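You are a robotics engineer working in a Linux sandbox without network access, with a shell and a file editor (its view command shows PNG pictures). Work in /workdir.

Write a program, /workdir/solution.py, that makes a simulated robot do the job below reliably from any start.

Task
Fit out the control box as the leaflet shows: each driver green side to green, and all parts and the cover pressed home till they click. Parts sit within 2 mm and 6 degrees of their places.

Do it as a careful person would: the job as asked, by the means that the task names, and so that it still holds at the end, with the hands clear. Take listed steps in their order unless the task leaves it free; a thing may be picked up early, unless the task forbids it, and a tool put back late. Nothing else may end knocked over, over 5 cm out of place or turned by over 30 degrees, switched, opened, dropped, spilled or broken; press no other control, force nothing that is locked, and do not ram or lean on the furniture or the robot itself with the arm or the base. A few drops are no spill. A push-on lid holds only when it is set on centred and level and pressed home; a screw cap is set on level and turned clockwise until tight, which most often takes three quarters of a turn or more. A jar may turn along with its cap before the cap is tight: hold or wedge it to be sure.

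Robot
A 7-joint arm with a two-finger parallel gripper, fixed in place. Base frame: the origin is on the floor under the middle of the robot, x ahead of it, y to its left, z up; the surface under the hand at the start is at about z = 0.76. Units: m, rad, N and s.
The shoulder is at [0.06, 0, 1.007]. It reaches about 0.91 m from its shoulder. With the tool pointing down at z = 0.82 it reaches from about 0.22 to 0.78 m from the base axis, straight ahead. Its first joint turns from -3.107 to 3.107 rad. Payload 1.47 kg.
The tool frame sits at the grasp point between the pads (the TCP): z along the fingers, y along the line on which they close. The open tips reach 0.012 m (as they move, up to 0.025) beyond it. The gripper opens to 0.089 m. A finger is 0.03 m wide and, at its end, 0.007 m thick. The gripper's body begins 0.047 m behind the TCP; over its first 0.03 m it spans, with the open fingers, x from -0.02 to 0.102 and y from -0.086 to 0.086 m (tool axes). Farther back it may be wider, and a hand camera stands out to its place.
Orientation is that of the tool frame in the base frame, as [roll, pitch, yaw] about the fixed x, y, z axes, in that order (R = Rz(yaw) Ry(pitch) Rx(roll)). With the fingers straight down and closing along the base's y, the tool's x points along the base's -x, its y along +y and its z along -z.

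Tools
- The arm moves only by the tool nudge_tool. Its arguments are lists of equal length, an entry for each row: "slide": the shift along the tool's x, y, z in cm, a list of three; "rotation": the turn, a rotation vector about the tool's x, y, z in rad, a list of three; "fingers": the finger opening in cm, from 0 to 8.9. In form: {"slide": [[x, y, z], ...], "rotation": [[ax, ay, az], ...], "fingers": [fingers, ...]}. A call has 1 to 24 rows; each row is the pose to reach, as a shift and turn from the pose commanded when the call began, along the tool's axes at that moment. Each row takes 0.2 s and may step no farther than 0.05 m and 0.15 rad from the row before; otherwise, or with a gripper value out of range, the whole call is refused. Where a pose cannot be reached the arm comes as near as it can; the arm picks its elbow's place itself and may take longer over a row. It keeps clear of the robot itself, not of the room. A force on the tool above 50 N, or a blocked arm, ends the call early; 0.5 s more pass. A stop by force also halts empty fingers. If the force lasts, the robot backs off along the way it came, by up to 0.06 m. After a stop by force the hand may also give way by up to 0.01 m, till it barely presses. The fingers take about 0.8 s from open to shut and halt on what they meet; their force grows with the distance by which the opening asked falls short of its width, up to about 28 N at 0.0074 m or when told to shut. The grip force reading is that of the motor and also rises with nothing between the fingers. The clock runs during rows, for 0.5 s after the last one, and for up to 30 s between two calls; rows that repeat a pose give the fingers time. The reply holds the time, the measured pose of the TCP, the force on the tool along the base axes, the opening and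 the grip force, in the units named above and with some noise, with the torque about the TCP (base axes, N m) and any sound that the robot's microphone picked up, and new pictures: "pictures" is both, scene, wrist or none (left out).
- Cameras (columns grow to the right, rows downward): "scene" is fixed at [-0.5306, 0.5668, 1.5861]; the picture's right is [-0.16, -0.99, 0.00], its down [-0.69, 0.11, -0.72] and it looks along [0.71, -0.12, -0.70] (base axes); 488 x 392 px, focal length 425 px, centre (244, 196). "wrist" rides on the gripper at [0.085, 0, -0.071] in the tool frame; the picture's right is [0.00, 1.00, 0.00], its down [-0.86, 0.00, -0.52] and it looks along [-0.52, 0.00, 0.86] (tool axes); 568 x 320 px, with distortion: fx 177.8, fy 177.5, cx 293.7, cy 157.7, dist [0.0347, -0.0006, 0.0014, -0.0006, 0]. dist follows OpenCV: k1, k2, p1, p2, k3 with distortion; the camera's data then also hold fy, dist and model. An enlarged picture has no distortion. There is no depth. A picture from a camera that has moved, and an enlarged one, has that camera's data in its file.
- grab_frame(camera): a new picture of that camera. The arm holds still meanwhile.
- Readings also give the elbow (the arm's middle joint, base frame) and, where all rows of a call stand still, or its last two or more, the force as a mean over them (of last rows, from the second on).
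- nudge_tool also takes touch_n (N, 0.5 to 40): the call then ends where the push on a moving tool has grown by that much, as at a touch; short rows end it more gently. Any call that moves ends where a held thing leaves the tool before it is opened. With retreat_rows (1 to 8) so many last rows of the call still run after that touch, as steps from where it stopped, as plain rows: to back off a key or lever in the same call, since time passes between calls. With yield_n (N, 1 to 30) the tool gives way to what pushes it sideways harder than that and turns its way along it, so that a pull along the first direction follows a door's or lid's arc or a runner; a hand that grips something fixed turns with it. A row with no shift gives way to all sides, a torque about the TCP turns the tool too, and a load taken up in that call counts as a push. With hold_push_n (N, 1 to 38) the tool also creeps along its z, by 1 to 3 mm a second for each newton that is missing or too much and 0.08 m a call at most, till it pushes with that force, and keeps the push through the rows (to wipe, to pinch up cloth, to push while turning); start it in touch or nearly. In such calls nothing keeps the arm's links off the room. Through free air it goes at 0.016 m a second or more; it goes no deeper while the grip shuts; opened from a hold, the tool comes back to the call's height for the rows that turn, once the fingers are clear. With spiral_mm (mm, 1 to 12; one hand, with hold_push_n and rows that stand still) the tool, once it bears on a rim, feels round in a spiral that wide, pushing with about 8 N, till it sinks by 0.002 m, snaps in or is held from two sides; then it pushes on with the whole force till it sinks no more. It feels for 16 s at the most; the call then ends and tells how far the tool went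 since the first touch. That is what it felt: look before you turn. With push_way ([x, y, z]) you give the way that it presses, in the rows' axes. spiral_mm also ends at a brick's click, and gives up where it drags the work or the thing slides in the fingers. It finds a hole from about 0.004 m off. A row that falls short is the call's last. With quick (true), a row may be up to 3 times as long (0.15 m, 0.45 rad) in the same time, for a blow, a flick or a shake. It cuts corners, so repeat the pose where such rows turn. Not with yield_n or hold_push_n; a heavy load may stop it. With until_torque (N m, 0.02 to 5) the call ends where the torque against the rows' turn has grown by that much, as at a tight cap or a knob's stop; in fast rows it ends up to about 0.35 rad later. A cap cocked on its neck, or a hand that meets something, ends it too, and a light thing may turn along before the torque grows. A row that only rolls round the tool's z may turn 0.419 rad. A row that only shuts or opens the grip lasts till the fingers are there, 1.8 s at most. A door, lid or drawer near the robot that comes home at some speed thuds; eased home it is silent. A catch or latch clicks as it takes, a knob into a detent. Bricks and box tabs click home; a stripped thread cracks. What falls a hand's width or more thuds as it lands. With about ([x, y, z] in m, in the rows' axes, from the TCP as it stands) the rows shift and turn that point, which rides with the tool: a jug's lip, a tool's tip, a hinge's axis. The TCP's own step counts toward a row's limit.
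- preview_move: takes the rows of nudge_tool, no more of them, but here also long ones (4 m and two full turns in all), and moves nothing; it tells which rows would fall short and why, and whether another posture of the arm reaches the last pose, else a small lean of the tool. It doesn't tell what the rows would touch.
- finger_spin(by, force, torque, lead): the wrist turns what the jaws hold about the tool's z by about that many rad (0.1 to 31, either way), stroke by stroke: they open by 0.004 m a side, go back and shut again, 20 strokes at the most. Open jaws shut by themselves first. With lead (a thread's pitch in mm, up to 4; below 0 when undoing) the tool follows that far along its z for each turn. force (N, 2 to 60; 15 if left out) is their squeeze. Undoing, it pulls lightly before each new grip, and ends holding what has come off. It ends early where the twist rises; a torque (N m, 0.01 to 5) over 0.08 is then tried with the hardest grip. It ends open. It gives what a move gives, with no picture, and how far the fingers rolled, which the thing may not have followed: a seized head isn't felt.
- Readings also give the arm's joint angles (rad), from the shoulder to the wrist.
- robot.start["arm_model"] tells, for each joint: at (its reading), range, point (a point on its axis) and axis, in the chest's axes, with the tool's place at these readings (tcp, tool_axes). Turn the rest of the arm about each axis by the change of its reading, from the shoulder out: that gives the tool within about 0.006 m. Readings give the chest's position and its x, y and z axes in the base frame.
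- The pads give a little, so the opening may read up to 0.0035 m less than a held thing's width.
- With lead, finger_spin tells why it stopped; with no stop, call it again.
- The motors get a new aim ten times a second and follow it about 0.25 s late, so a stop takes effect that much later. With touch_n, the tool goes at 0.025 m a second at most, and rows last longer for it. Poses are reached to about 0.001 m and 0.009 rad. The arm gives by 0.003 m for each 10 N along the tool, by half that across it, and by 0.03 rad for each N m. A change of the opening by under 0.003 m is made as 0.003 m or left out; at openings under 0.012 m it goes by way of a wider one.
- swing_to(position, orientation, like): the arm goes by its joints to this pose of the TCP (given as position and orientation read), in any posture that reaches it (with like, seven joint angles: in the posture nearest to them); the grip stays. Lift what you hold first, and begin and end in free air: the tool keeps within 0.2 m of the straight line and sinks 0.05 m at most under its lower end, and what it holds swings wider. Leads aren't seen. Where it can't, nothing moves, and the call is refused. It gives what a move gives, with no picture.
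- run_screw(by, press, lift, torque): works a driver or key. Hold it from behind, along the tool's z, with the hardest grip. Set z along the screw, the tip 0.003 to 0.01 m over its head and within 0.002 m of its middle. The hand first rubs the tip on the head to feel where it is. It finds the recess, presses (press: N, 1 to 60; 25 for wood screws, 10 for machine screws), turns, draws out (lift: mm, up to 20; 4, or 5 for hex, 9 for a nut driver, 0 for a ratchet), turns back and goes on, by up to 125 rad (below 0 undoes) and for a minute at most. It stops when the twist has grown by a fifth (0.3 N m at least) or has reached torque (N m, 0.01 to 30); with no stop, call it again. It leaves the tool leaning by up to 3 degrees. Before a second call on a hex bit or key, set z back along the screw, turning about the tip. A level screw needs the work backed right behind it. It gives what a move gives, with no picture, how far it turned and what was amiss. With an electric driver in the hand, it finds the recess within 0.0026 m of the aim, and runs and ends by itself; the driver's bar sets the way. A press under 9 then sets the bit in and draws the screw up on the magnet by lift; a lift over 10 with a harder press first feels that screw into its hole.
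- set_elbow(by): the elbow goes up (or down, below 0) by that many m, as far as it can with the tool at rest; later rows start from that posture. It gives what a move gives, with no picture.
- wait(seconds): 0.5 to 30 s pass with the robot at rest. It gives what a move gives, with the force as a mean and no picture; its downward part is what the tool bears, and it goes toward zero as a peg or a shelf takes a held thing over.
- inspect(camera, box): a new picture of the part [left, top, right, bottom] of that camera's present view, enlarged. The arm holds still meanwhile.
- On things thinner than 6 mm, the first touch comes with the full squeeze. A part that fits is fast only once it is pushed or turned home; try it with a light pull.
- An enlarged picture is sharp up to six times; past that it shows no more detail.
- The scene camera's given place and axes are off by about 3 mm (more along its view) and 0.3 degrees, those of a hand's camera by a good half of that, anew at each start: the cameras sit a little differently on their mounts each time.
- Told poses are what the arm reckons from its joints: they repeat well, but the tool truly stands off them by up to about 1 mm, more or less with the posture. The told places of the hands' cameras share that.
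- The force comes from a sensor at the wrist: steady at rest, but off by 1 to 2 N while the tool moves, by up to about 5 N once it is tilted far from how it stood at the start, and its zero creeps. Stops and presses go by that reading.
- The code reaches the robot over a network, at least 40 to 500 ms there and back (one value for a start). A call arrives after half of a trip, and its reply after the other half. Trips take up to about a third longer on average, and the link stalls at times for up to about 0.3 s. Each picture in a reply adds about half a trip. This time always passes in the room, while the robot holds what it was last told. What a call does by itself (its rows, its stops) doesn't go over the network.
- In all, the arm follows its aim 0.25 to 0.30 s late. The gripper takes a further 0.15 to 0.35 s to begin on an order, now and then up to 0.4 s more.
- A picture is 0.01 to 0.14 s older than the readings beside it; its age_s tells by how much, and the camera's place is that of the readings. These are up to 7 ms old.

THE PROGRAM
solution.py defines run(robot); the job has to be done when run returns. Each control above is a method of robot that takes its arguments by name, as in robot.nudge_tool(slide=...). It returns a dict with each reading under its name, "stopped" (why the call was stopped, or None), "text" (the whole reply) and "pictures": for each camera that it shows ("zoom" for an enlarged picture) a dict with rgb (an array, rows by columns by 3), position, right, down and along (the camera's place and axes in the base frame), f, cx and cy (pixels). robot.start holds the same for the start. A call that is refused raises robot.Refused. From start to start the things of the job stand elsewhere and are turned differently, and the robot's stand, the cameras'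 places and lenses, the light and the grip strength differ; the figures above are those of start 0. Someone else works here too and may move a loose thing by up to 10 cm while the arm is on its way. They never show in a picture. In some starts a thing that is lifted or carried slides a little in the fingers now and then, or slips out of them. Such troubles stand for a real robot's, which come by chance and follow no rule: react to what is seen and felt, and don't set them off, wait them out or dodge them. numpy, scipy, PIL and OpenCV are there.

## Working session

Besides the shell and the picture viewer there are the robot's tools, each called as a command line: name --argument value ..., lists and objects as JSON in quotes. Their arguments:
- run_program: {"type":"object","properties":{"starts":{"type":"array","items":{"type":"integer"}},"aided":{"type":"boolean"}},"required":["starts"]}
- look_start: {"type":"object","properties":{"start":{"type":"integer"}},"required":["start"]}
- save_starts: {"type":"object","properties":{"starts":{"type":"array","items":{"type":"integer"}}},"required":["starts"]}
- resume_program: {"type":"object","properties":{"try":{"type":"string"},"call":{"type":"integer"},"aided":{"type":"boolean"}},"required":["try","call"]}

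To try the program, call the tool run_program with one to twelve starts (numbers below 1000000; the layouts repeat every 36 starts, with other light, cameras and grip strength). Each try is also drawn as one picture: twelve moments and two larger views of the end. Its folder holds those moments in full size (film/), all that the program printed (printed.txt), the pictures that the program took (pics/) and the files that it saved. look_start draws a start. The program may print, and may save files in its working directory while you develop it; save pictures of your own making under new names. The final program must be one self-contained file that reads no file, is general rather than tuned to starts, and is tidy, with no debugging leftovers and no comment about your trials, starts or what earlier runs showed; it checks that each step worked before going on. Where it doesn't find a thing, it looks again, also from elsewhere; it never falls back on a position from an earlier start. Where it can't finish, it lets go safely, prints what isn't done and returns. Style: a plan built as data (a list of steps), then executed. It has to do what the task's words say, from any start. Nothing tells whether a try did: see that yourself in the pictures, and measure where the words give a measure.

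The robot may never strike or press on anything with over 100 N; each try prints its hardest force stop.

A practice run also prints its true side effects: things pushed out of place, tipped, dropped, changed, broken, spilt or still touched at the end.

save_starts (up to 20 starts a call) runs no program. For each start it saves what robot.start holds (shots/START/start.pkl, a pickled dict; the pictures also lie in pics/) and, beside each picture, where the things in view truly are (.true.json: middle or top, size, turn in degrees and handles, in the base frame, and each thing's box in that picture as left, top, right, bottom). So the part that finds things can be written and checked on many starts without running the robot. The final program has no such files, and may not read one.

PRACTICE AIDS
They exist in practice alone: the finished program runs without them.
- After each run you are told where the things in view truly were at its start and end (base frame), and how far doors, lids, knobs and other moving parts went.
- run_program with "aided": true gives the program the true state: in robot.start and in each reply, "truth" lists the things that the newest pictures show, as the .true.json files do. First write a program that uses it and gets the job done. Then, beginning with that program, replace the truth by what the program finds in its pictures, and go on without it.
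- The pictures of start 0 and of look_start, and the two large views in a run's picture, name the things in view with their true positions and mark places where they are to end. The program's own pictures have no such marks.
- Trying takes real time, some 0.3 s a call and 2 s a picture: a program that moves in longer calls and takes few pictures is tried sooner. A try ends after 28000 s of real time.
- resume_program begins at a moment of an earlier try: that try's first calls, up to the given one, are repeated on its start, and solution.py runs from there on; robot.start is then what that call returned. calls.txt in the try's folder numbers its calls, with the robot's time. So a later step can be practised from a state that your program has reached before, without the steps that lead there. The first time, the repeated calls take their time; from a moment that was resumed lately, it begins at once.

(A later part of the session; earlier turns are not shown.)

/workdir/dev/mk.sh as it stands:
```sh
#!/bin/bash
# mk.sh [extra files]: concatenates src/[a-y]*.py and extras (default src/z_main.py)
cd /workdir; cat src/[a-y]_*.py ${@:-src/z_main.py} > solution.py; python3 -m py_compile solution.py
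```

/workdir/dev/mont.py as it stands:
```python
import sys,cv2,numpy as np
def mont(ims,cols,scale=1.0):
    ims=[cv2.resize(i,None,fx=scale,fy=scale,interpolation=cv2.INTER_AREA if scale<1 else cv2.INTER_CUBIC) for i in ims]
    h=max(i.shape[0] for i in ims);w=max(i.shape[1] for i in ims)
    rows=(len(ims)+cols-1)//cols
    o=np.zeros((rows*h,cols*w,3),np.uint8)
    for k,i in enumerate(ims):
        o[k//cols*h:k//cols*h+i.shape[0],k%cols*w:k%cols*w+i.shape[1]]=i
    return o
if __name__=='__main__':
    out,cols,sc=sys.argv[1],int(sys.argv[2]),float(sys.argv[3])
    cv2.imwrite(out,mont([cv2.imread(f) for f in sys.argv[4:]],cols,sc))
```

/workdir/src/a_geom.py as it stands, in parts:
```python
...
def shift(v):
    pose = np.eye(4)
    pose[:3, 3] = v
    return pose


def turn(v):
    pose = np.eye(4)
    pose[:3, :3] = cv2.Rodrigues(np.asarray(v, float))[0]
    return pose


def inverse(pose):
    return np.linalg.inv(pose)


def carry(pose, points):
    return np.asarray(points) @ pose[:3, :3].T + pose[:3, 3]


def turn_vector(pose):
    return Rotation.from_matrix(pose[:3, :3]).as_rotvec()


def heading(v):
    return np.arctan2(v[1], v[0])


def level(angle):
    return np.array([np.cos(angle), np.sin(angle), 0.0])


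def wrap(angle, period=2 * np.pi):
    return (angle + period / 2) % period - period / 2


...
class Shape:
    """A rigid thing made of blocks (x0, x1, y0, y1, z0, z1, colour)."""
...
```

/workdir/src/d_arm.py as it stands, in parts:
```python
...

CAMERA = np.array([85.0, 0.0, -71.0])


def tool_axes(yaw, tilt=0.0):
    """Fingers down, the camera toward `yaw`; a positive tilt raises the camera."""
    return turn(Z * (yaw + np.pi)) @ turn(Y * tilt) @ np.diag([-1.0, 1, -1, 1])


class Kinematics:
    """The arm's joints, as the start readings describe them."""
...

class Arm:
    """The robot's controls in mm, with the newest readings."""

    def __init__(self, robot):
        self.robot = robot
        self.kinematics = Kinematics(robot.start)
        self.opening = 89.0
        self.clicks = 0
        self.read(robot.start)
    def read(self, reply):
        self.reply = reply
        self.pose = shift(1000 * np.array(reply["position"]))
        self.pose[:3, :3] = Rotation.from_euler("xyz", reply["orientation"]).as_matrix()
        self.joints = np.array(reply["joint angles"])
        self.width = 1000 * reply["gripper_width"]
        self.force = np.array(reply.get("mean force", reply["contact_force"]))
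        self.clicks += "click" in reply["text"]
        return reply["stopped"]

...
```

```bash
cd /workdir && cut -c1-420 runs/006_start1/printed.txt | sed 's/contact_force/F/; s/gripper_width/w/; s/joint angles/q/; s/: the force on the tool changed.*got/ TOUCH/; s/| moment: [^|]*//' | grep -v '^stopped in' | head -34; cat runs/006_start1/calls.txt | tail -5 | cut -c1-200; P=runs/006_start1/pics; Z=($(ls $P/*zoom.png)); python3 dev/mont.py dev/m1.png 3 1 ${Z[@]}
```

```text
want [ 0.   -0.35  0.    1.96 -0.    1.23  0.  ] strain 0.0 err [-0.4 -0.3  0.4] clock: 3.7 | position: [0.4996, -0.0003, 1.1504] | orientation: [-3.14, -0.3, 0.002] | F: [0.0, -0.3, 0.0] | w: 0.0888 | grip_force: 0.0 | q: [-0.007, -0.351, 0.003, 1.962, 0.005, 1.23, -0.005]
want [-0.54  0.44  0.    1.66 -0.    1.05 -0.54] strain 0.0 err [0.5 1.5 0.6] clock: 6.5 | position: [0.5605, -0.2985, 0.9006] | orientation: [-3.142, 0.001, 0.004] | F: [-0.2, -0.1, 0.0] | w: 0.0888 | grip_force: 0.0 | q: [-0.531, 0.436, -0.009, 1.655, 0.003, 1.052, -0.545]
clock: 8.6 | position: [0.5601, -0.3002, 0.9005] | orientation: [-3.142, 0.001, 0.004] | F: [0.2, -0.1, -0.1] | mean force: [-0.04, -0.07, -0.21] | w: 0.0888 | grip_force: 0.2 | q: [-0.532, 0.438, -0.01, 1.651, 0.005, 1.054, -0.546]
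clock: 11.4 | position: [0.5602, -0.3, 0.9005] | orientation: [-3.142, 0.001, 0.004] | F: [0.0, 0.1, -0.5] | mean force: [0.02, 0.0, -0.17] | w: 0.0499 | grip_force: 0.1 | q: [-0.532, 0.438, -0.01, 1.651, 0.005, 1.054, -0.546]
clock: 14.3 | position: [0.5602, -0.3, 0.9005] | orientation: [-3.142, 0.001, 0.004] | F: [-0.1, 0.1, -0.3] | mean force: [0.05, -0.02, -0.21] | w: 0.03 | grip_force: 0.1 | q: [-0.532, 0.438, -0.01, 1.651, 0.005, 1.054, -0.546]
clock: 17.0 | position: [0.5602, -0.3, 0.9005] | orientation: [-3.142, 0.001, 0.004] | F: [-0.2, 0.0, -0.3] | mean force: [0.02, 0.0, -0.19] | w: 0.0199 | grip_force: 0.0 | q: [-0.532, 0.438, -0.01, 1.651, 0.005, 1.054, -0.546]
clock: 19.6 | position: [0.5602, -0.3, 0.9005] | orientation: [-3.142, 0.001, 0.004] | F: [-0.1, 0.2, -0.2] | mean force: [0.01, -0.06, -0.14] | w: 0.0 | grip_force: 22.8 | q: [-0.532, 0.438, -0.01, 1.651, 0.005, 1.054, -0.546]
clock: 21.2 | position: [0.5604, -0.3006, 0.7955] | orientation: [-3.142, 0.001, 0.004] | F: [0.1, 0.0, 0.2] | w: 0.0 | grip_force: 22.9 | q: [-0.531, 0.588, -0.012, 1.742, 0.009, 0.813, -0.55]
clock: 23.6 | position: [0.5598, -0.3002, 0.7843] | orientation: [-3.14, 0.001, 0.004] | F: [-0.2, -0.1, 0.4] | w: 0.0 | grip_force: 22.8 | q: [-0.531, 0.606, -0.012, 1.747, 0.009, 0.791, -0.55] | stopped in row 8 TOUCH
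clock: 25.5 | position: [0.56, -0.3003, 0.7843] | orientation: [-3.142, 0.001, 0.004] | F: [0.0, -0.2, 0.2] | mean force: [-0.11, -0.14, 0.2] | w: 0.0 | grip_force: 22.2 | q: [-0.531, 0.606, -0.012, 1.747, 0.009, 0.791, -0.55]
clock: 31.2 | position: [0.5601, -0.3001, 0.7849] | orientation: [-3.142, 0.001, 0.004] | F: [-0.3, -0.2, 0.4] | w: 0.03 | grip_force: 0.1 | q: [-0.529, 0.606, -0.012, 1.745, 0.009, 0.792, -0.55] | stopped in row 10 TOUCH
want [-0.61  0.25  0.    1.93 -0.    0.96 -0.61] strain 0.0 err [ 0.6  0.5 -0.8] clock: 34.8 | position: [0.4906, -0.2995, 0.8992] | orientation: [-3.14, 0.0, 0.0] | F: [0.0, -0.3, 0.0] | w: 0.03 | grip_force: 0.0 | q: [-0.572, 0.25, -0.038, 1.929, 0.014, 0.963, -0.618]
want [-0.53  0.41 -0.46  2.48  2.13  1.35 -2.79] strain 0.76 err [ 0.36  0.6  -0.69] clock: 38.5 | position: [0.4664, -0.2994, 0.8344] | orientation: [3.136, -1.365, 0.005] | F: [-0.4, -0.2, -0.3] | w: 0.03 | grip_force: 0.1 | q: [-0.539, 0.412, -0.457, 2.48, 2.131, 1.353, -2.798]
clock: 39.8 | position: [0.4661, -0.2998, 0.7898] | orientation: [3.134, -1.367, 0.007] | F: [-0.3, 0.0, -0.1] | w: 0.03 | grip_force: 0.1 | q: [-0.571, 0.576, -0.424, 2.431, 2.182, 1.447, -2.864]
clock: 43.2 | position: [0.4664, -0.2996, 0.7794] | orientation: [3.14, -1.365, 0.004] | F: [-0.2, -0.4, 0.3] | w: 0.03 | grip_force: 0.0 | q: [-0.578, 0.611, -0.417, 2.417, 2.192, 1.463, -2.876] | stopped in row 13 TOUCH [ 487.
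want [-0.21  0.27 -0.44  1.93  0.14  0.97 -0.11] strain 0.02 err [-0.4 -0.3 -0.3] clock: 50.0 | position: [0.4896, -0.3003, 0.8997] | orientation: [3.142, 0.002, -0.601] | F: [0.0, -0.3, -0.1] | w: 0.03 | grip_force: 0.1 | q: [-0.19, 0.274, -0.456, 1.927, 0.145, 0.972, -0.112]
want [ 0.13  1.08 -0.73  2.56  0.13 -1.58  0.69] strain 1.16 err [-0.42  0.37 -0.39] clock: 54.1 | position: [0.4698, -0.2861, 0.8347] | orientation: [3.14, -1.363, -0.6] | F: [-0.4, -0.1, -0.1] | w: 0.03 | grip_force: 0.1 | q: [0.168, 1.121, -0.768, 2.564, 0.148, -1.574, 0.745]
clock: 56.2 | position: [0.4701, -0.286, 0.7905] | orientation: [3.14, -1.363, -0.599] | F: [-0.3, -0.1, -0.4] | w: 0.03 | grip_force: 0.1 | q: [0.11, 1.251, -0.67, 2.466, 0.237, -1.611, 0.745]
clock: 59.7 | position: [0.4708, -0.2867, 0.78] | orientation: [3.138, -1.363, -0.597] | F: [0.0, 0.1, 0.7] | w: 0.03 | grip_force: 0.0 | q: [0.098, 1.283, -0.651, 2.436, 0.255, -1.614, 0.744] | stopped in row 14 TOUCH [ 488.02
want [-0.61  0.25  0.    1.93 -0.    0.96 -1.11] strain 0.0 err [-0.2 -0.4 -0.4] clock: 66.3 | position: [0.4898, -0.3004, 0.8996] | orientation: [-3.14, 0.0, 0.501] | F: [0.0, -0.1, 0.1] | w: 0.03 | grip_force: 0.1 | q: [-0.595, 0.248, -0.017, 1.929, 0.007, 0.965, -1.115]
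want [-1.68  0.71  0.64  2.09  1.18  1.08 -2.58] strain 0.19 err [ 0.13  0.19 -0.49] clock: 69.1 | position: [0.4691, -0.3113, 0.8346] | orientation: [-3.131, -1.365, 0.487] | F: [-0.2, -0.3, -0.1] | w: 0.03 | grip_force: 0.0 | q: [-1.663, 0.702, 0.616, 2.086, 1.196, 1.096, -2.587]
clock: 70.5 | position: [0.4689, -0.3112, 0.7895] | orientation: [-3.126, -1.365, 0.482] | F: [-0.1, -0.4, 0.0] | w: 0.03 | grip_force: 0.0 | q: [-1.627, 0.826, 0.572, 2.035, 1.176, 1.063, -2.651]
clock: 74.0 | position: [0.4692, -0.3119, 0.7794] | orientation: [-3.127, -1.365, 0.484] | F: [-0.4, -0.3, 0.6] | w: 0.03 | grip_force: 0.0 | q: [-1.618, 0.853, 0.564, 2.019, 1.171, 1.058, -2.663] | stopped in row 14 TOUCH [ 487
want [ 0.68  0.34  0.    1.79 -0.    1.    0.68] strain 0.0 err [ 0.2  0.  -0.5] clock: 81.0 | position: [0.4902, 0.35, 0.8995] | orientation: [-3.141, 0.0, 0.002] | F: [0.1, -0.3, 0.0] | w: 0.03 | grip_force: 0.1 | q: [0.661, 0.344, 0.024, 1.794, -0.01, 1.004, 0.688]
want [ 0.64  0.49  0.44  2.34 -2.06  1.36  2.73] strain 0.57 err [-1.04  0.2  -0.49] clock: 84.4 | position: [0.465, 0.3502, 0.8346] | orientation: [3.131, -1.361, 0.007] | F: [-0.1, -0.3, -0.4] | w: 0.03 | grip_force: 0.1 | q: [0.649, 0.492, 0.431, 2.335, -2.051, 1.361, 2.726]
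clock: 85.7 | position: [0.4659, 0.3499, 0.79] | orientation: [3.131, -1.361, 0.005] | F: [-0.3, 0.0, -0.6] | w: 0.03 | grip_force: 0.0 | q: [0.677, 0.635, 0.401, 2.286, -2.1, 1.428, 2.793]
clock: 89.2 | position: [0.466, 0.3501, 0.7797] | orientation: [3.129, -1.361, 0.007] | F: [-0.3, 0.0, 0.2] | w: 0.03 | grip_force: 0.1 | q: [0.682, 0.668, 0.394, 2.272, -2.11, 1.44, 2.806] | stopped in row 14 TOUCH [486.84 349.94 
want [ 0.34  0.03  0.    2.2  -0.    0.9  -0.36] strain 0.0 err [ 0.7 -0.1  0.3] clock: 95.7 | position: [0.4907, 0.1499, 0.9003] | orientation: [3.138, 0.0, 0.7] | F: [0.4, 0.2, -0.2] | w: 0.03 | grip_force: 0.0 | q: [0.162, 0.035, 0.176, 2.204, -0.012, 0.902, -0.354]
want [-0.94  1.07  0.67  2.76 -0.83 -1.15 -0.81] strain 1.46 err [-19.17  55.84 -41.09] clock: 99.9 | position: [0.4525, 0.1904, 0.794] | orientation: [2.695, -0.614, 1.911] | F: [0.7, -0.2, 2.8] | w: 0.0319 | grip_force: 0.1 | q: [-1.136, 0.836, 1.075, 2.601, -1.061, -0.033, -0.977] | stops so far: 1, the hardest at 60 N | stopped: the force on the tool 
clock: 101.2 | position: [0.4388, 0.1952, 0.7805] | orientation: [2.703, -0.621, 1.925] | F: [1.4, -0.5, -1.0] | w: 0.0376 | grip_force: 0.0 | q: [-1.072, 0.819, 0.997, 2.616, -1.086, -0.093, -0.972] | stops so far: 2, the hardest at 60 N | stopped in row 2: the force on the tool passed its limit at 50 N (the readings are from after the stop); the comman
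clock: 102.6 | position: [0.4418, 0.1961, 0.7808] | orientation: [2.693, -0.622, 1.932] | F: [1.2, -1.1, 4.4] | w: 0.0304 | grip_force: 1.9 | q: [-1.058, 0.819, 0.986, 2.608, -1.086, -0.105, -0.972] | stops so far: 2, the hardest at 60 N | stopped in row 1: the force on the tool changed by as much as was asked; the commanded pose now lies on the row's 
48 99.9 s swing_to
49 101.2 s nudge_tool
50 102.6 s nudge_tool
51 102.9 s inspect
52 104.6 s nudge_tool
```

View /workdir/dev/m1.png

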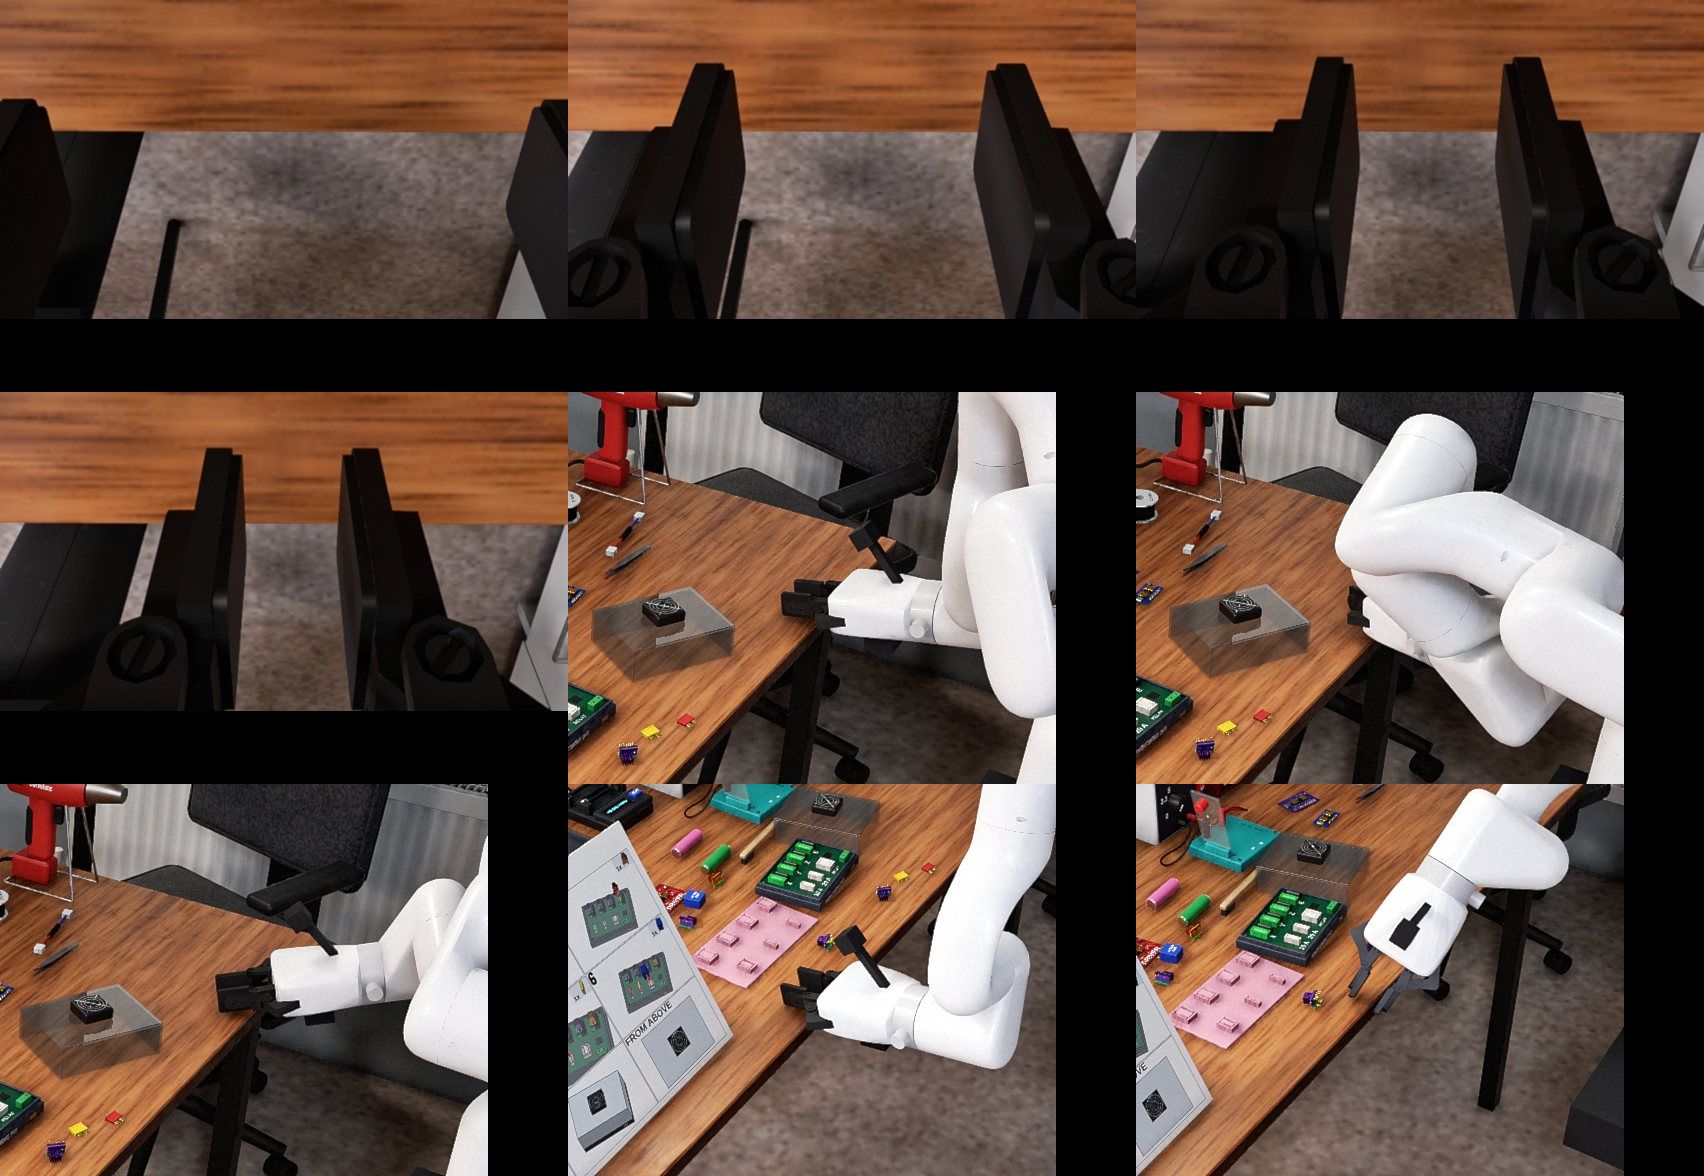

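```bash
cd /workdir
python3 - <<'E'
s=open('/workdir/src/d_arm.py').read()
i=s.index('class Arm:')
s=s[:i]+'''def glide(start, goal, spin=None, pace=35.0):
    """Poses that take the fingertips straight to the goal, turning by `spin` about the vertical."""
    if spin is None:
        spin = wrap(heading(goal[:3, 1]) - heading(start[:3, 1]))
    rest = turn_vector(inverse(start) @ turn(-spin * Z) @ goal)
    first, last = carry(start, TIP), carry(goal, TIP)
    angle = abs(spin) + np.linalg.norm(rest)
    count = int(max((np.linalg.norm(last - first) + 25 * angle) / pace, angle / 0.13)) + 1
    axes = shift(-start[:3, 3]) @ start
    return [shift(first + s * (last - first)) @ turn(s * spin * Z) @ axes @ turn(s * rest) @ shift(-TIP)
            for s in np.arange(1, count + 1) / count]


class Arm:
    """The robot's controls in mm, with the newest readings."""

    def __init__(self, robot):
        self.robot = robot
        self.kinematics = Kinematics(robot.start)
        self.opening = 89.0
        self.clicks = 0
        self.read(robot.start)

    def read(self, reply):
        self.reply = reply
        self.pose = shift(1000 * np.array(reply["position"]))
        self.pose[:3, :3] = Rotation.from_euler("xyz", reply["orientation"]).as_matrix()
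        self.joints = np.array(reply["joint angles"])
        self.width = 1000 * reply["gripper_width"]
        self.force = np.array(reply.get("mean force", reply["contact_force"]))
        self.clicks += "click" in reply["text"]
        return reply["stopped"]

    def as_rows(self, poses):
        steps = [inverse(self.pose) @ pose for pose in poses]
        return dict(slide=[(s[:3, 3] / 10).tolist() for s in steps],
                    rotation=[turn_vector(s).tolist() for s in steps],
                    fingers=[self.opening / 10] * len(steps))

    def follow(self, poses, **options):
        """Run through the poses; gives the reason if the arm was stopped on the way."""
        done = 0
        while done < len(poses):
            batch = poses[done:done + 20]
            done += len(batch)
            stopped = self.read(self.robot.nudge_tool(
                **self.as_rows(glide(self.pose, batch[0])[:3] + batch[1:]), **options))
            if stopped:
                return stopped
            if np.abs(inverse(self.pose) @ batch[-1] - np.eye(4))[:3, 3].max() > 30:
                return "out of reach"
        return None

    def move(self, goal, pace=35.0, **options):
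        return self.follow(glide(self.pose, goal, pace=pace), **options)

    def grip(self, opening):
        self.opening = opening
        self.follow([self.pose] * 2)

    def spin_to(self, goal):
        """The turn about the vertical that reaches the goal without running the wrist into its stop."""
        def bearing(pose):
            return heading(carry(pose, -150 * Z) - self.kinematics.points[0])

        def twist(pose):
            return wrap(heading(pose[:3, 1]) + np.pi / 2 - bearing(pose))

        now = twist(self.pose)
        if abs(now + self.joints[6]) > 4.5:
            now -= 2 * np.pi * np.sign(now)
        return twist(goal) - now + wrap(bearing(goal) - bearing(self.pose))

    def route(self, goal, height):
        """Up to a fingertip height, across and down."""
        def raised(pose):
            return shift(Z * max(0, height - carry(pose, TIP)[2])) @ pose

        up, over = raised(self.pose), raised(goal)
        return ((glide(self.pose, up) if up[2, 3] > self.pose[2, 3] else [])
                + glide(up, over, self.spin_to(goal))
                + (glide(over, goal) if over[2, 3] > goal[2, 3] else []))


'''
s=s.replace('CAMERA = np.array([85.0, 0.0, -71.0])','CAMERA = np.array([85.0, 0.0, -71.0])\nTIP = np.array([0.0, 0.0, 24.7])')
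open('/workdir/src/d_arm.py','w').write(s)
E
cat > src/b_shapes.py <<'E'
# ---------------------------------------------------------------- the things
# A part's origin is the middle of the face that sits on its socket; its pins point along -z.

PIN = 5.5


def driver_shape(colour):
    blocks = [(-7.6, 7.6, -10.15, 10.15, 2.5, 4.1, colour), (-5, 5, -3, 9, 4.1, 7.1, colour)]
    blocks += [(-5, 5, y, y + 1, 7.1, 17.1, colour) for y in np.linspace(-3, 8, 5)]
    for side, strip in ((-1, "green"), (1, "black")):
        blocks += [(side * 5.1, side * 7.6, -10.15, 10.15, *z, strip) for z in ((0, 2.5), (4.1, 4.9))]
        blocks += [(side * 6.03, side * 6.67, y - 0.32, y + 0.32, -PIN, 0, "brass")
                   for y in 2.54 * (np.arange(8) - 3.5)]
    return Shape(blocks, 1.4)


def fuse_shape(colour):
    return Shape([(-1.8, 1.8, -9.25, 9.25, 0, 10.5, colour), (-2.5, 2.5, -9.55, 9.55, 10.5, 12.3, colour)]
                 + [(-0.32, 0.32, side * 2.1, side * 7.25, -PIN, 0, "brass") for side in (-1, 1)], 0.8)


def relay_shape():
    return Shape([(-7.6, 7.6, -11.2, 11.2, 0, 24.9, "blue")]
                 + [(x * 4.1, x * 4.9, y * 3.2, y * 8.1, -PIN, 0, "brass") for x in (-1, 1) for y in (-1, 1)], 0.9)


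def box_shape():
    blocks = [(-70, 70, -52.5, 52.5, 0, 14, "black"), (-64.8, 64.8, -47.3, 47.3, 14, 18.3, "board"),
              (42, 60, -43, -35, 18.3, 27, "green")]
    for side in (-1, 1):
        blocks += [(side * 64.8, side * 66.9, -49.4, 49.4, 14, 19, "black"),
                   (-64.8, 64.8, side * 47.3, side * 49.4, 14, 19, "black")]
    for x in (-45, -15, 15, 45):
        blocks += [(x - 10.05, x, 12.45, 37.55, 18.3, 27, "green"), (x, x + 10.05, 12.45, 37.55, 18.3, 27, "black")]
    for x, half_x, half_y in ((-45, 3.8, 10.65), (-17, 3.8, 10.65), (16, 8.3, 11.4)):
        blocks.append((x - half_x, x + half_x, -21 - half_y, -21 + half_y, 18.3, 27, "white"))
    return Shape(blocks, 2.5)


BOX = box_shape()
COVER = Shape([(-70, 70, -52.5, 52.5, 0, 43, "smoke"), (-19.8, 19.8, -19.8, 19.8, 43, 57, "black")], 2.5)


E
cat > dev/e4.py <<'E'
import pickle
np.set_printoptions(precision=2,suppress=True,linewidth=160)
def run(robot):
    a=Arm(robot); D=[]; truth={}
    def note(r,tag,**k):
        for t in r.get('truth',[]): truth[(t['name'],tuple(t['centre']))]=t
        p=list(r['pictures'].values())[0]; D.append(dict(tag=tag,pic=p,tool=a.pose,width=a.width,**k)); return p
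    def wide(tag,**k): return note(robot.grab_frame(camera='wrist'),tag,**k)
    def zoom(c,pt,size,tag,**k):
        d=np.array(pt)/1000-c['position']; z=d@c['along']; x,y=d@c['right']/z,d@c['down']/z; kk=1+0.0347*(x*x+y*y)
        u=c['cx']+c['f']*x*kk; v=c['cy']+c['f']*y*kk; h=size/2000*c['f']/z
        return note(robot.inspect(camera='wrist',box=[int(max(0,u-h)),int(max(0,v-h)),int(min(568,u+h)),int(min(320,v+h))]),tag,**k)
    def go(T,h=900):
        s=a.follow(a.route(T,h)); e=inverse(T)@a.pose
        if s or np.abs(e[:3,3]).max()>3: print('short',s,e[:3,3],a.joints)
    def above(p,h,yaw,tilt,off=(0,0,0)): 
        R=tool_axes(yaw,tilt); return shift(np.array(p)+Z*h+off-carry(R,CAMERA))@R
    for t in robot.start['truth']: truth[(t['name'],tuple(t['centre']))]=t
    go(above([560,0,760],520,0,0.3),1150); wide('over')
    if abs(a.joints[2])>0.3: a.read(robot.set_elbow(by=0.2)); print('elbow',a.joints)
    box=[t for t in truth.values() if t['name']=='control box'][0]; bc=np.array(box['centre'])*1000*[1,1,0]+Z*760
    n=0.785 if abs(heading(bc))>0.45 else 0.0
    for k,s in enumerate((-170,200)):
        p=bc+s*level(n+np.pi/2)
        go(above(p,400,n,0.3)); c=wide('survey')
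        for d in (-90,90): zoom(c,p+d*level(n),230,'surveyzoom')
        if k==0:
            for w in (89,30):
                a.grip(w); zoom(c,carry(a.pose,[0,0,12]),70 if w>50 else 45,'finger')
            a.grip(40)
    r=robot.preview_move(**a.as_rows([shift([300,0,0])@a.pose,shift([0,0,-100])@a.pose])); print(r)
    for t in list(truth.values()):
        if t['name'] in ('motor driver','extruder driver','ten-amp fuse','twenty-amp fuse','bed relay','fan cover','control box'):
            p=np.array(t['centre'])*1000; b=heading(p); big=t['size'][0]>0.1
            h=230 if big else 180; far=np.hypot(*p[:2])>720
            yaw=b if p@level(n+np.pi/2)<bc@level(n+np.pi/2)+150 else n-0.5
            go(above(p,h,yaw,0.35 if far else 0.2),900); c=wide('closewide',thing=t); zoom(c,p,170 if big else 60,'close',thing=t)
            go(above(p,h-10,yaw,0.5 if far else 0.2,-70*level(b)-60*level(n+np.pi/2)),800); c=wide('closewide',thing=t); zoom(c,p,170 if big else 60,'close',thing=t)
    pickle.dump((D,list(truth.values()),n),open('data.pkl','wb'))
E
dev/mk.sh dev/e4.py
```

```text
(no output)
```

run_program --starts '[0,1,2,3,4,5,6,8,10,12,16,18]' --aided true

```text
start 0: the program ran to its end; ended at 63 s after 72 calls; force stops 0; side effects: none; picture: runs/007_start0/film.png
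truly, at the start (base frame, m): control box middle [0.481, 0.289, 0.774], turned -41.0 degrees; motor driver middle [0.391, 0.234, 0.767], turned 50.0 degrees; motor driver middle [0.159, 0.446, 0.767], turned 176.0 degrees; motor driver middle [0.563, 0.233, 0.767], turned 171.0 degrees; extruder driver middle [0.354, 0.297, 0.767], turned 59.0 degrees; ten-amp fuse middle [0.47, 0.438, 0.762], turned 22.0 degrees; bed relay middle [0.362, 0.533, 0.768], turned 76.0 degrees; fan cover middle [0.644, 0.138, 0.789], turned 122.0 degrees; flux brush middle [0.548, 0.393, 0.769], turned -45.0 degrees; sensor board middle [0.739, 0.23, 0.764], turned -40.0 degrees; test cradle clamp middle [0.631, 0.43, 0.847], turned to 105.0 degrees (shut 0.0, open 105.0); tweezers middle [0.817, 0.131, 0.763], turned 43.0 degrees; test cradle middle [0.682, 0.386, 0.776], turned -45.0 degrees
truly, at the end (base frame, m): control box middle [0.481, 0.289, 0.774], turned -41.0 degrees; motor driver middle [0.391, 0.234, 0.767], turned 50.0 degrees; motor driver middle [0.159, 0.446, 0.767], turned 176.0 degrees; extruder driver middle [0.354, 0.297, 0.767], turned 59.0 degrees; twenty-amp fuse middle [0.338, 0.575, 0.762], turned -23.0 degrees; bed relay middle [0.362, 0.533, 0.768], turned 76.0 degrees; fan cover middle [0.644, 0.138, 0.789], turned 122.0 degrees; antistatic holder middle [0.319, 0.447, 0.766], turned -45.0 degrees; driver board middle [0.435, 0.562, 0.764], turned -37.0 degrees; solder reel middle [0.369, 0.638, 0.796], turned -45.0 degrees; lithium cell middle [0.515, 0.472, 0.769], turned -40.0 degrees; plywood tag middle [0.505, 0.619, 0.762], turned -51.0 degrees; lithium cell middle [0.566, 0.509, 0.769], turned -40.0 degrees; control box leaflet middle [0.056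, 0.717, 0.893], turned -43.0 degrees; test cradle clamp middle [0.631, 0.43, 0.847], turned to 105.0 degrees (shut 0.0, open 105.0); soldering station middle [0.377, 0.788, 0.805], turned -45.0 degrees
truly, parts that move: test cradle clamp turns from 0 (shut) to 105 (open) degrees: 105 at the start, 105 to 105 on the way, 105 at the end; soldering station power switch turns from -12 (shut) to 12 (open) degrees: -12 at the start, -12 to -12 on the way, -12 at the end; soldering station heat dial turns from 0 (shut) to 180 (open) degrees: 0 at the start, 0 to 0 on the way, 0 at the end; bench power supply volts dial turns from 0 (shut) to 270 (open) degrees: 0 at the start, 0 to 0 on the way, 0 at the end
.34  0.12]
{'stopped': None, 'text': 'every row is in reach', 'every row is in reach': '', 'truth': [{'name': 'control box', 'centre': [0.481, 0.289, 0.774], 'size': [0.14, 0.105, 0.027], 'yaw': -41.0, 'tilt': 0, 'foot_top_z': [0.76, 0.787]}, {'name': 'motor driver', 'centre': [0.391, 0.234, 0.767], 'size': [0.015, 0.02, 0.023], 'yaw': 50.0, 'tilt': 102, 'foot_top_z': [0.757, 0.777]}, {'name': 'motor driver', 'centre': [0.159, 0.446, 0.767], 'size': [0.015, 0.02, 0.023], 'yaw': 176.0, 'tilt': 102, 'foot_top_z': [0.757, 0.777]}, {'name': 'motor driver', 'centre': [0.563, 0.233, 0.767], 'size': [0.015, 0.02, 0.023], 'yaw': 171.0, 'tilt': 102, 'foot_top_z': [0.757, 0.777]}, {'name': 'extruder driver', 'centre': [0.354, 0.297, 0.767], 'size': [0.015, 0.02, 0.023], 'yaw': 59.0, 'tilt': 102, 'foot_top_z': [0.757, 0.777]}, {'name': 'ten-amp fuse', 'centre': [0.47, 0.438, 0.762], 'size': [0.005, 0.019, 0.018], 'yaw': 22.0, 'tilt': 87, 'foot_top_z': [0.759, 0.765]}, {'name': 'twenty-amp fuse', 'centre': [0.338, 0.575, 0.762], 'size': [0.005, 0.019, 0.018], 'yaw': -23.0, 'tilt':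 87, 'foot_top_z': [0.759, 0.765]}, {'name': 'bed relay', 'centre': [0.362, 0.533, 0.768], 'size': [0.016, 0.022, 0.03], 'yaw': 76.0, 'tilt': 90, 'foot_top_z': [0.76, 0.775]}, {'name': 'fan cover', 'centre': [0.644, 0.138, 0.789], 'size': [0.14, 0.105, 0.059], 'yaw': 122.0, 'tilt': 0, 'foot_top_z': [0.76, 0.819]}, {'name': 'antistatic holder', 'centre': [0.319, 0.447, 0.766], 'size': [0.176, 0.1, 0.012], 'yaw': -45.0, 'tilt': 0, 'foot_top_z': [0.76, 0.772]}, {'name': 'driver board', 'centre': [0.435, 0.562, 0.764], 'size': [0.07, 0.05, 0.008], 'yaw': -37.0, 'tilt': 0, 'foot_top_z': [0.76, 0.768]}, {'name': 'lithium cell', 'centre': [0.515, 0.472, 0.769], 'size': [0.065, 0.019, 0.018], 'yaw': -40.0, 'tilt': 75, 'foot_top_z': [0.757, 0.78]}, {'name': 'flux brush', 'centre': [0.548, 0.393, 0.769], 'size': [0.12, 0.011, 0.019], 'yaw': -45.0, 'tilt': 0, 'foot_top_z': [0.76, 0.779]}, {'name': 'solder reel', 'centre': [0.369, 0.638, 0.796], 'size': [0.07, 0.085, 0.072], 'yaw': -45.0, 'tilt': 0, 'foot_top_z': [0.76, 0.832]}, {'name': 'test cradle clamp', 'centre': [0.631, 0.43, 0.847], 'handles': [[0.617, 0.444, 0.875]], 'moves': 'turns', 'axis': [-0.71, -0.71, 0.0], 'pivot': [0.643, 0.417, 0.796], 'now': 105.0, 'shut_open': [0.0, 105.0]}, {'name': 'lithium cell', 'centre': [0.566, 0.509, 0.769], 'size': [0.065, 0.019, 0.018], 'yaw': -40.0, 'tilt': 60, 'foot_top_z': [0.756, 0.782]}], 'pictures': {}}

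start 1: the program crashed; ended at 51 s after 41 calls; force stops 0; side effects: none; picture: runs/007_start1/film.png
truly, at the start (base frame, m): control box middle [0.605, 0.101, 0.774], turned -93.0 degrees; motor driver middle [0.691, 0.312, 0.767], turned -78.0 degrees; motor driver middle [0.495, 0.101, 0.767], turned 134.0 degrees; motor driver middle [0.505, 0.243, 0.767], turned 16.0 degrees; extruder driver middle [0.719, 0.209, 0.767], turned -1.0 degrees; ten-amp fuse middle [0.474, 0.002, 0.762], turned 174.0 degrees; twenty-amp fuse middle [0.496, 0.046, 0.762], turned 161.0 degrees; bed relay middle [0.716, 0.266, 0.768], turned 14.0 degrees; fan cover middle [0.577, -0.121, 0.789], turned 59.0 degrees
truly, at the end (base frame, m): control box middle [0.605, 0.101, 0.774], turned -93.0 degrees; motor driver middle [0.691, 0.312, 0.767], turned -78.0 degrees; motor driver middle [0.495, 0.101, 0.767], turned 134.0 degrees; motor driver middle [0.505, 0.243, 0.767], turned 16.0 degrees; extruder driver middle [0.719, 0.209, 0.767], turned -1.0 degrees; ten-amp fuse middle [0.474, 0.002, 0.762], turned 174.0 degrees; twenty-amp fuse middle [0.496, 0.046, 0.762], turned 161.0 degrees; bed relay middle [0.716, 0.266, 0.768], turned 14.0 degrees; fan cover middle [0.577, -0.121, 0.789], turned 59.0 degrees; antistatic holder middle [0.592, 0.29, 0.766], turned -90.0 degrees; flux brush middle [0.715, 0.09, 0.769], turned -90.0 degrees; lithium cell middle [0.748, 0.169, 0.769], turned -85.0 degrees; driver board middle [0.755, 0.29, 0.764], turned -82.0 degrees; test cradle clamp middle [0.8, 0.057, 0.847], turned to 105.0 degrees (shut 0.0, open 105.0); lithium cell middle [0.811, 0.159, 0.769], turned -85.0 degrees
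truly, parts that move: test cradle clamp turns from 0 (shut) to 105 (open) degrees: 105 at the start, 105 to 105 on the way, 105 at the end; soldering station heat dial turns from 0 (shut) to 180 (open) degrees: 0 at the start, 0 to 0 on the way, 0 at the end; soldering station power switch turns from -12 (shut) to 12 (open) degrees: -12 at the start, -12 to -12 on the way, -12 at the end
, {'name': 'bed relay', 'centre': [0.716, 0.266, 0.768], 'size': [0.016, 0.022, 0.03], 'yaw': 14.0, 'tilt': 90, 'foot_top_z': [0.76, 0.775]}, {'name': 'fan cover', 'centre': [0.577, -0.121, 0.789], 'size': [0.14, 0.105, 0.059], 'yaw': 59.0, 'tilt': 0, 'foot_top_z': [0.76, 0.819]}, {'name': 'antistatic holder', 'centre': [0.592, 0.29, 0.766], 'size': [0.176, 0.1, 0.012], 'yaw': -90.0, 'tilt': 0, 'foot_top_z': [0.76, 0.772]}, {'name': 'driver board', 'centre': [0.755, 0.29, 0.764], 'size': [0.07, 0.05, 0.008], 'yaw': -82.0, 'tilt': 0, 'foot_top_z': [0.76, 0.768]}, {'name': 'solder reel', 'centre': [0.762, 0.39, 0.796], 'size': [0.07, 0.085, 0.072], 'yaw': -90.0, 'tilt': 0, 'foot_top_z': [0.76, 0.832]}, {'name': 'lithium cell', 'centre': [0.748, 0.169, 0.769], 'size': [0.065, 0.019, 0.018], 'yaw': -85.0, 'tilt': 75, 'foot_top_z': [0.757, 0.78]}, {'name': 'flux brush', 'centre': [0.715, 0.09, 0.769], 'size': [0.12, 0.011, 0.019], 'yaw': -90.0, 'tilt': 0, 'foot_top_z': [0.76, 0.779]}, {'name': 'test cradle clamp', 'centre': [0.8, 0.057, 0.847], 'handles': [[0.8, 0.078, 0.875]], 'moves': 'turns', 'axis': [-1.0, 0.0, 0.0], 'pivot': [0.8, 0.04, 0.796], 'now': 105.0, 'shut_open': [0.0, 105.0]}, {'name': 'lithium cell', 'centre': [0.811, 0.159, 0.769], 'size': [0.065, 0.019, 0.018], 'yaw': -85.0, 'tilt': 60, 'foot_top_z': [0.756, 0.782]}], 'pictures': {}}
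Traceback (most recent call last):
  File "solution.py", line 356, in run
    go(above(p,h-10,yaw,0.5 if far else 0.2,-70*level(b)-60*level(n+np.pi/2)),800); c=wide('closewide',thing=t); zoom(c,p,170 if big else 60,'close',thing=t)
                                                                                                                 ~~~~^^^^^^^^^^^^^^^^^^^^^^^^^^^^^^^^^^^^^^^^
  File "solution.py", line 330, in zoom
    return note(robot.inspect(camera='wrist',box=[int(max(0,u-h)),int(max(0,v-h)),int(min(568,u+h)),int(min(320,v+h))]),tag,**k)
                ~~~~~~~~~~~~~^^^^^^^^^^^^^^^^^^^^^^^^^^^^^^^^^^^^^^^^^^^^^^^^^^^^^^^^^^^^^^^^^^^^^^^^^^^^^^^^^^^^^^^^^^
Refused: -22 is not a number from 0 to 320

start 2: the program ran to its end; ended at 59 s after 71 calls; force stops 0; side effects: none; picture: runs/007_start2/film.png
truly, at the start (base frame, m): control box middle [0.611, 0.025, 0.774], turned 75.0 degrees; motor driver middle [0.477, 0.246, 0.767], turned -27.0 degrees; motor driver middle [0.659, 0.267, 0.767], turned -96.0 degrees; motor driver middle [0.69, 0.193, 0.767], turned -14.0 degrees; extruder driver middle [0.509, 0.32, 0.767], turned 17.0 degrees; ten-amp fuse middle [0.529, 0.136, 0.762], turned -22.0 degrees; twenty-amp fuse middle [0.592, 0.213, 0.767], turned 71.0 degrees; bed relay middle [0.477, 0.068, 0.768], turned -152.0 degrees; fan cover middle [0.567, -0.178, 0.789], turned 102.0 degrees
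truly, at the end (base frame, m): control box middle [0.611, 0.025, 0.774], turned 75.0 degrees; motor driver middle [0.477, 0.246, 0.767], turned -27.0 degrees; motor driver middle [0.659, 0.267, 0.767], turned -96.0 degrees; motor driver middle [0.69, 0.193, 0.767], turned -14.0 degrees; extruder driver middle [0.509, 0.32, 0.767], turned 17.0 degrees; ten-amp fuse middle [0.529, 0.136, 0.762], turned -22.0 degrees; twenty-amp fuse middle [0.592, 0.213, 0.767], turned 71.0 degrees; bed relay middle [0.477, 0.068, 0.768], turned -152.0 degrees; fan cover middle [0.567, -0.178, 0.789], turned 102.0 degrees; sensor board middle [0.735, -0.21, 0.764], turned -85.0 degrees; tweezers middle [0.72, -0.335, 0.763], turned -2.0 degrees; flux brush middle [0.715, 0.04, 0.769], turned -90.0 degrees; blinker board middle [0.8, -0.23, 0.764], turned -102.0 degrees; spliced lead middle [0.76, -0.4, 0.764], turned -80.0 degrees; test cradle middle [0.805, -0.06, 0.776], turned -90.0 degrees; test cradle clamp middle [0.8, 0.007, 0.847], turned to 105.0 degrees (shut 0.0, open 105.0)
truly, parts that move: test cradle clamp turns from 0 (shut) to 105 (open) degrees: 105 at the start, 105 to 105 on the way, 105 at the end; soldering station heat dial turns from 0 (shut) to 180 (open) degrees: 0 at the start, 0 to 0 on the way, 0 at the end
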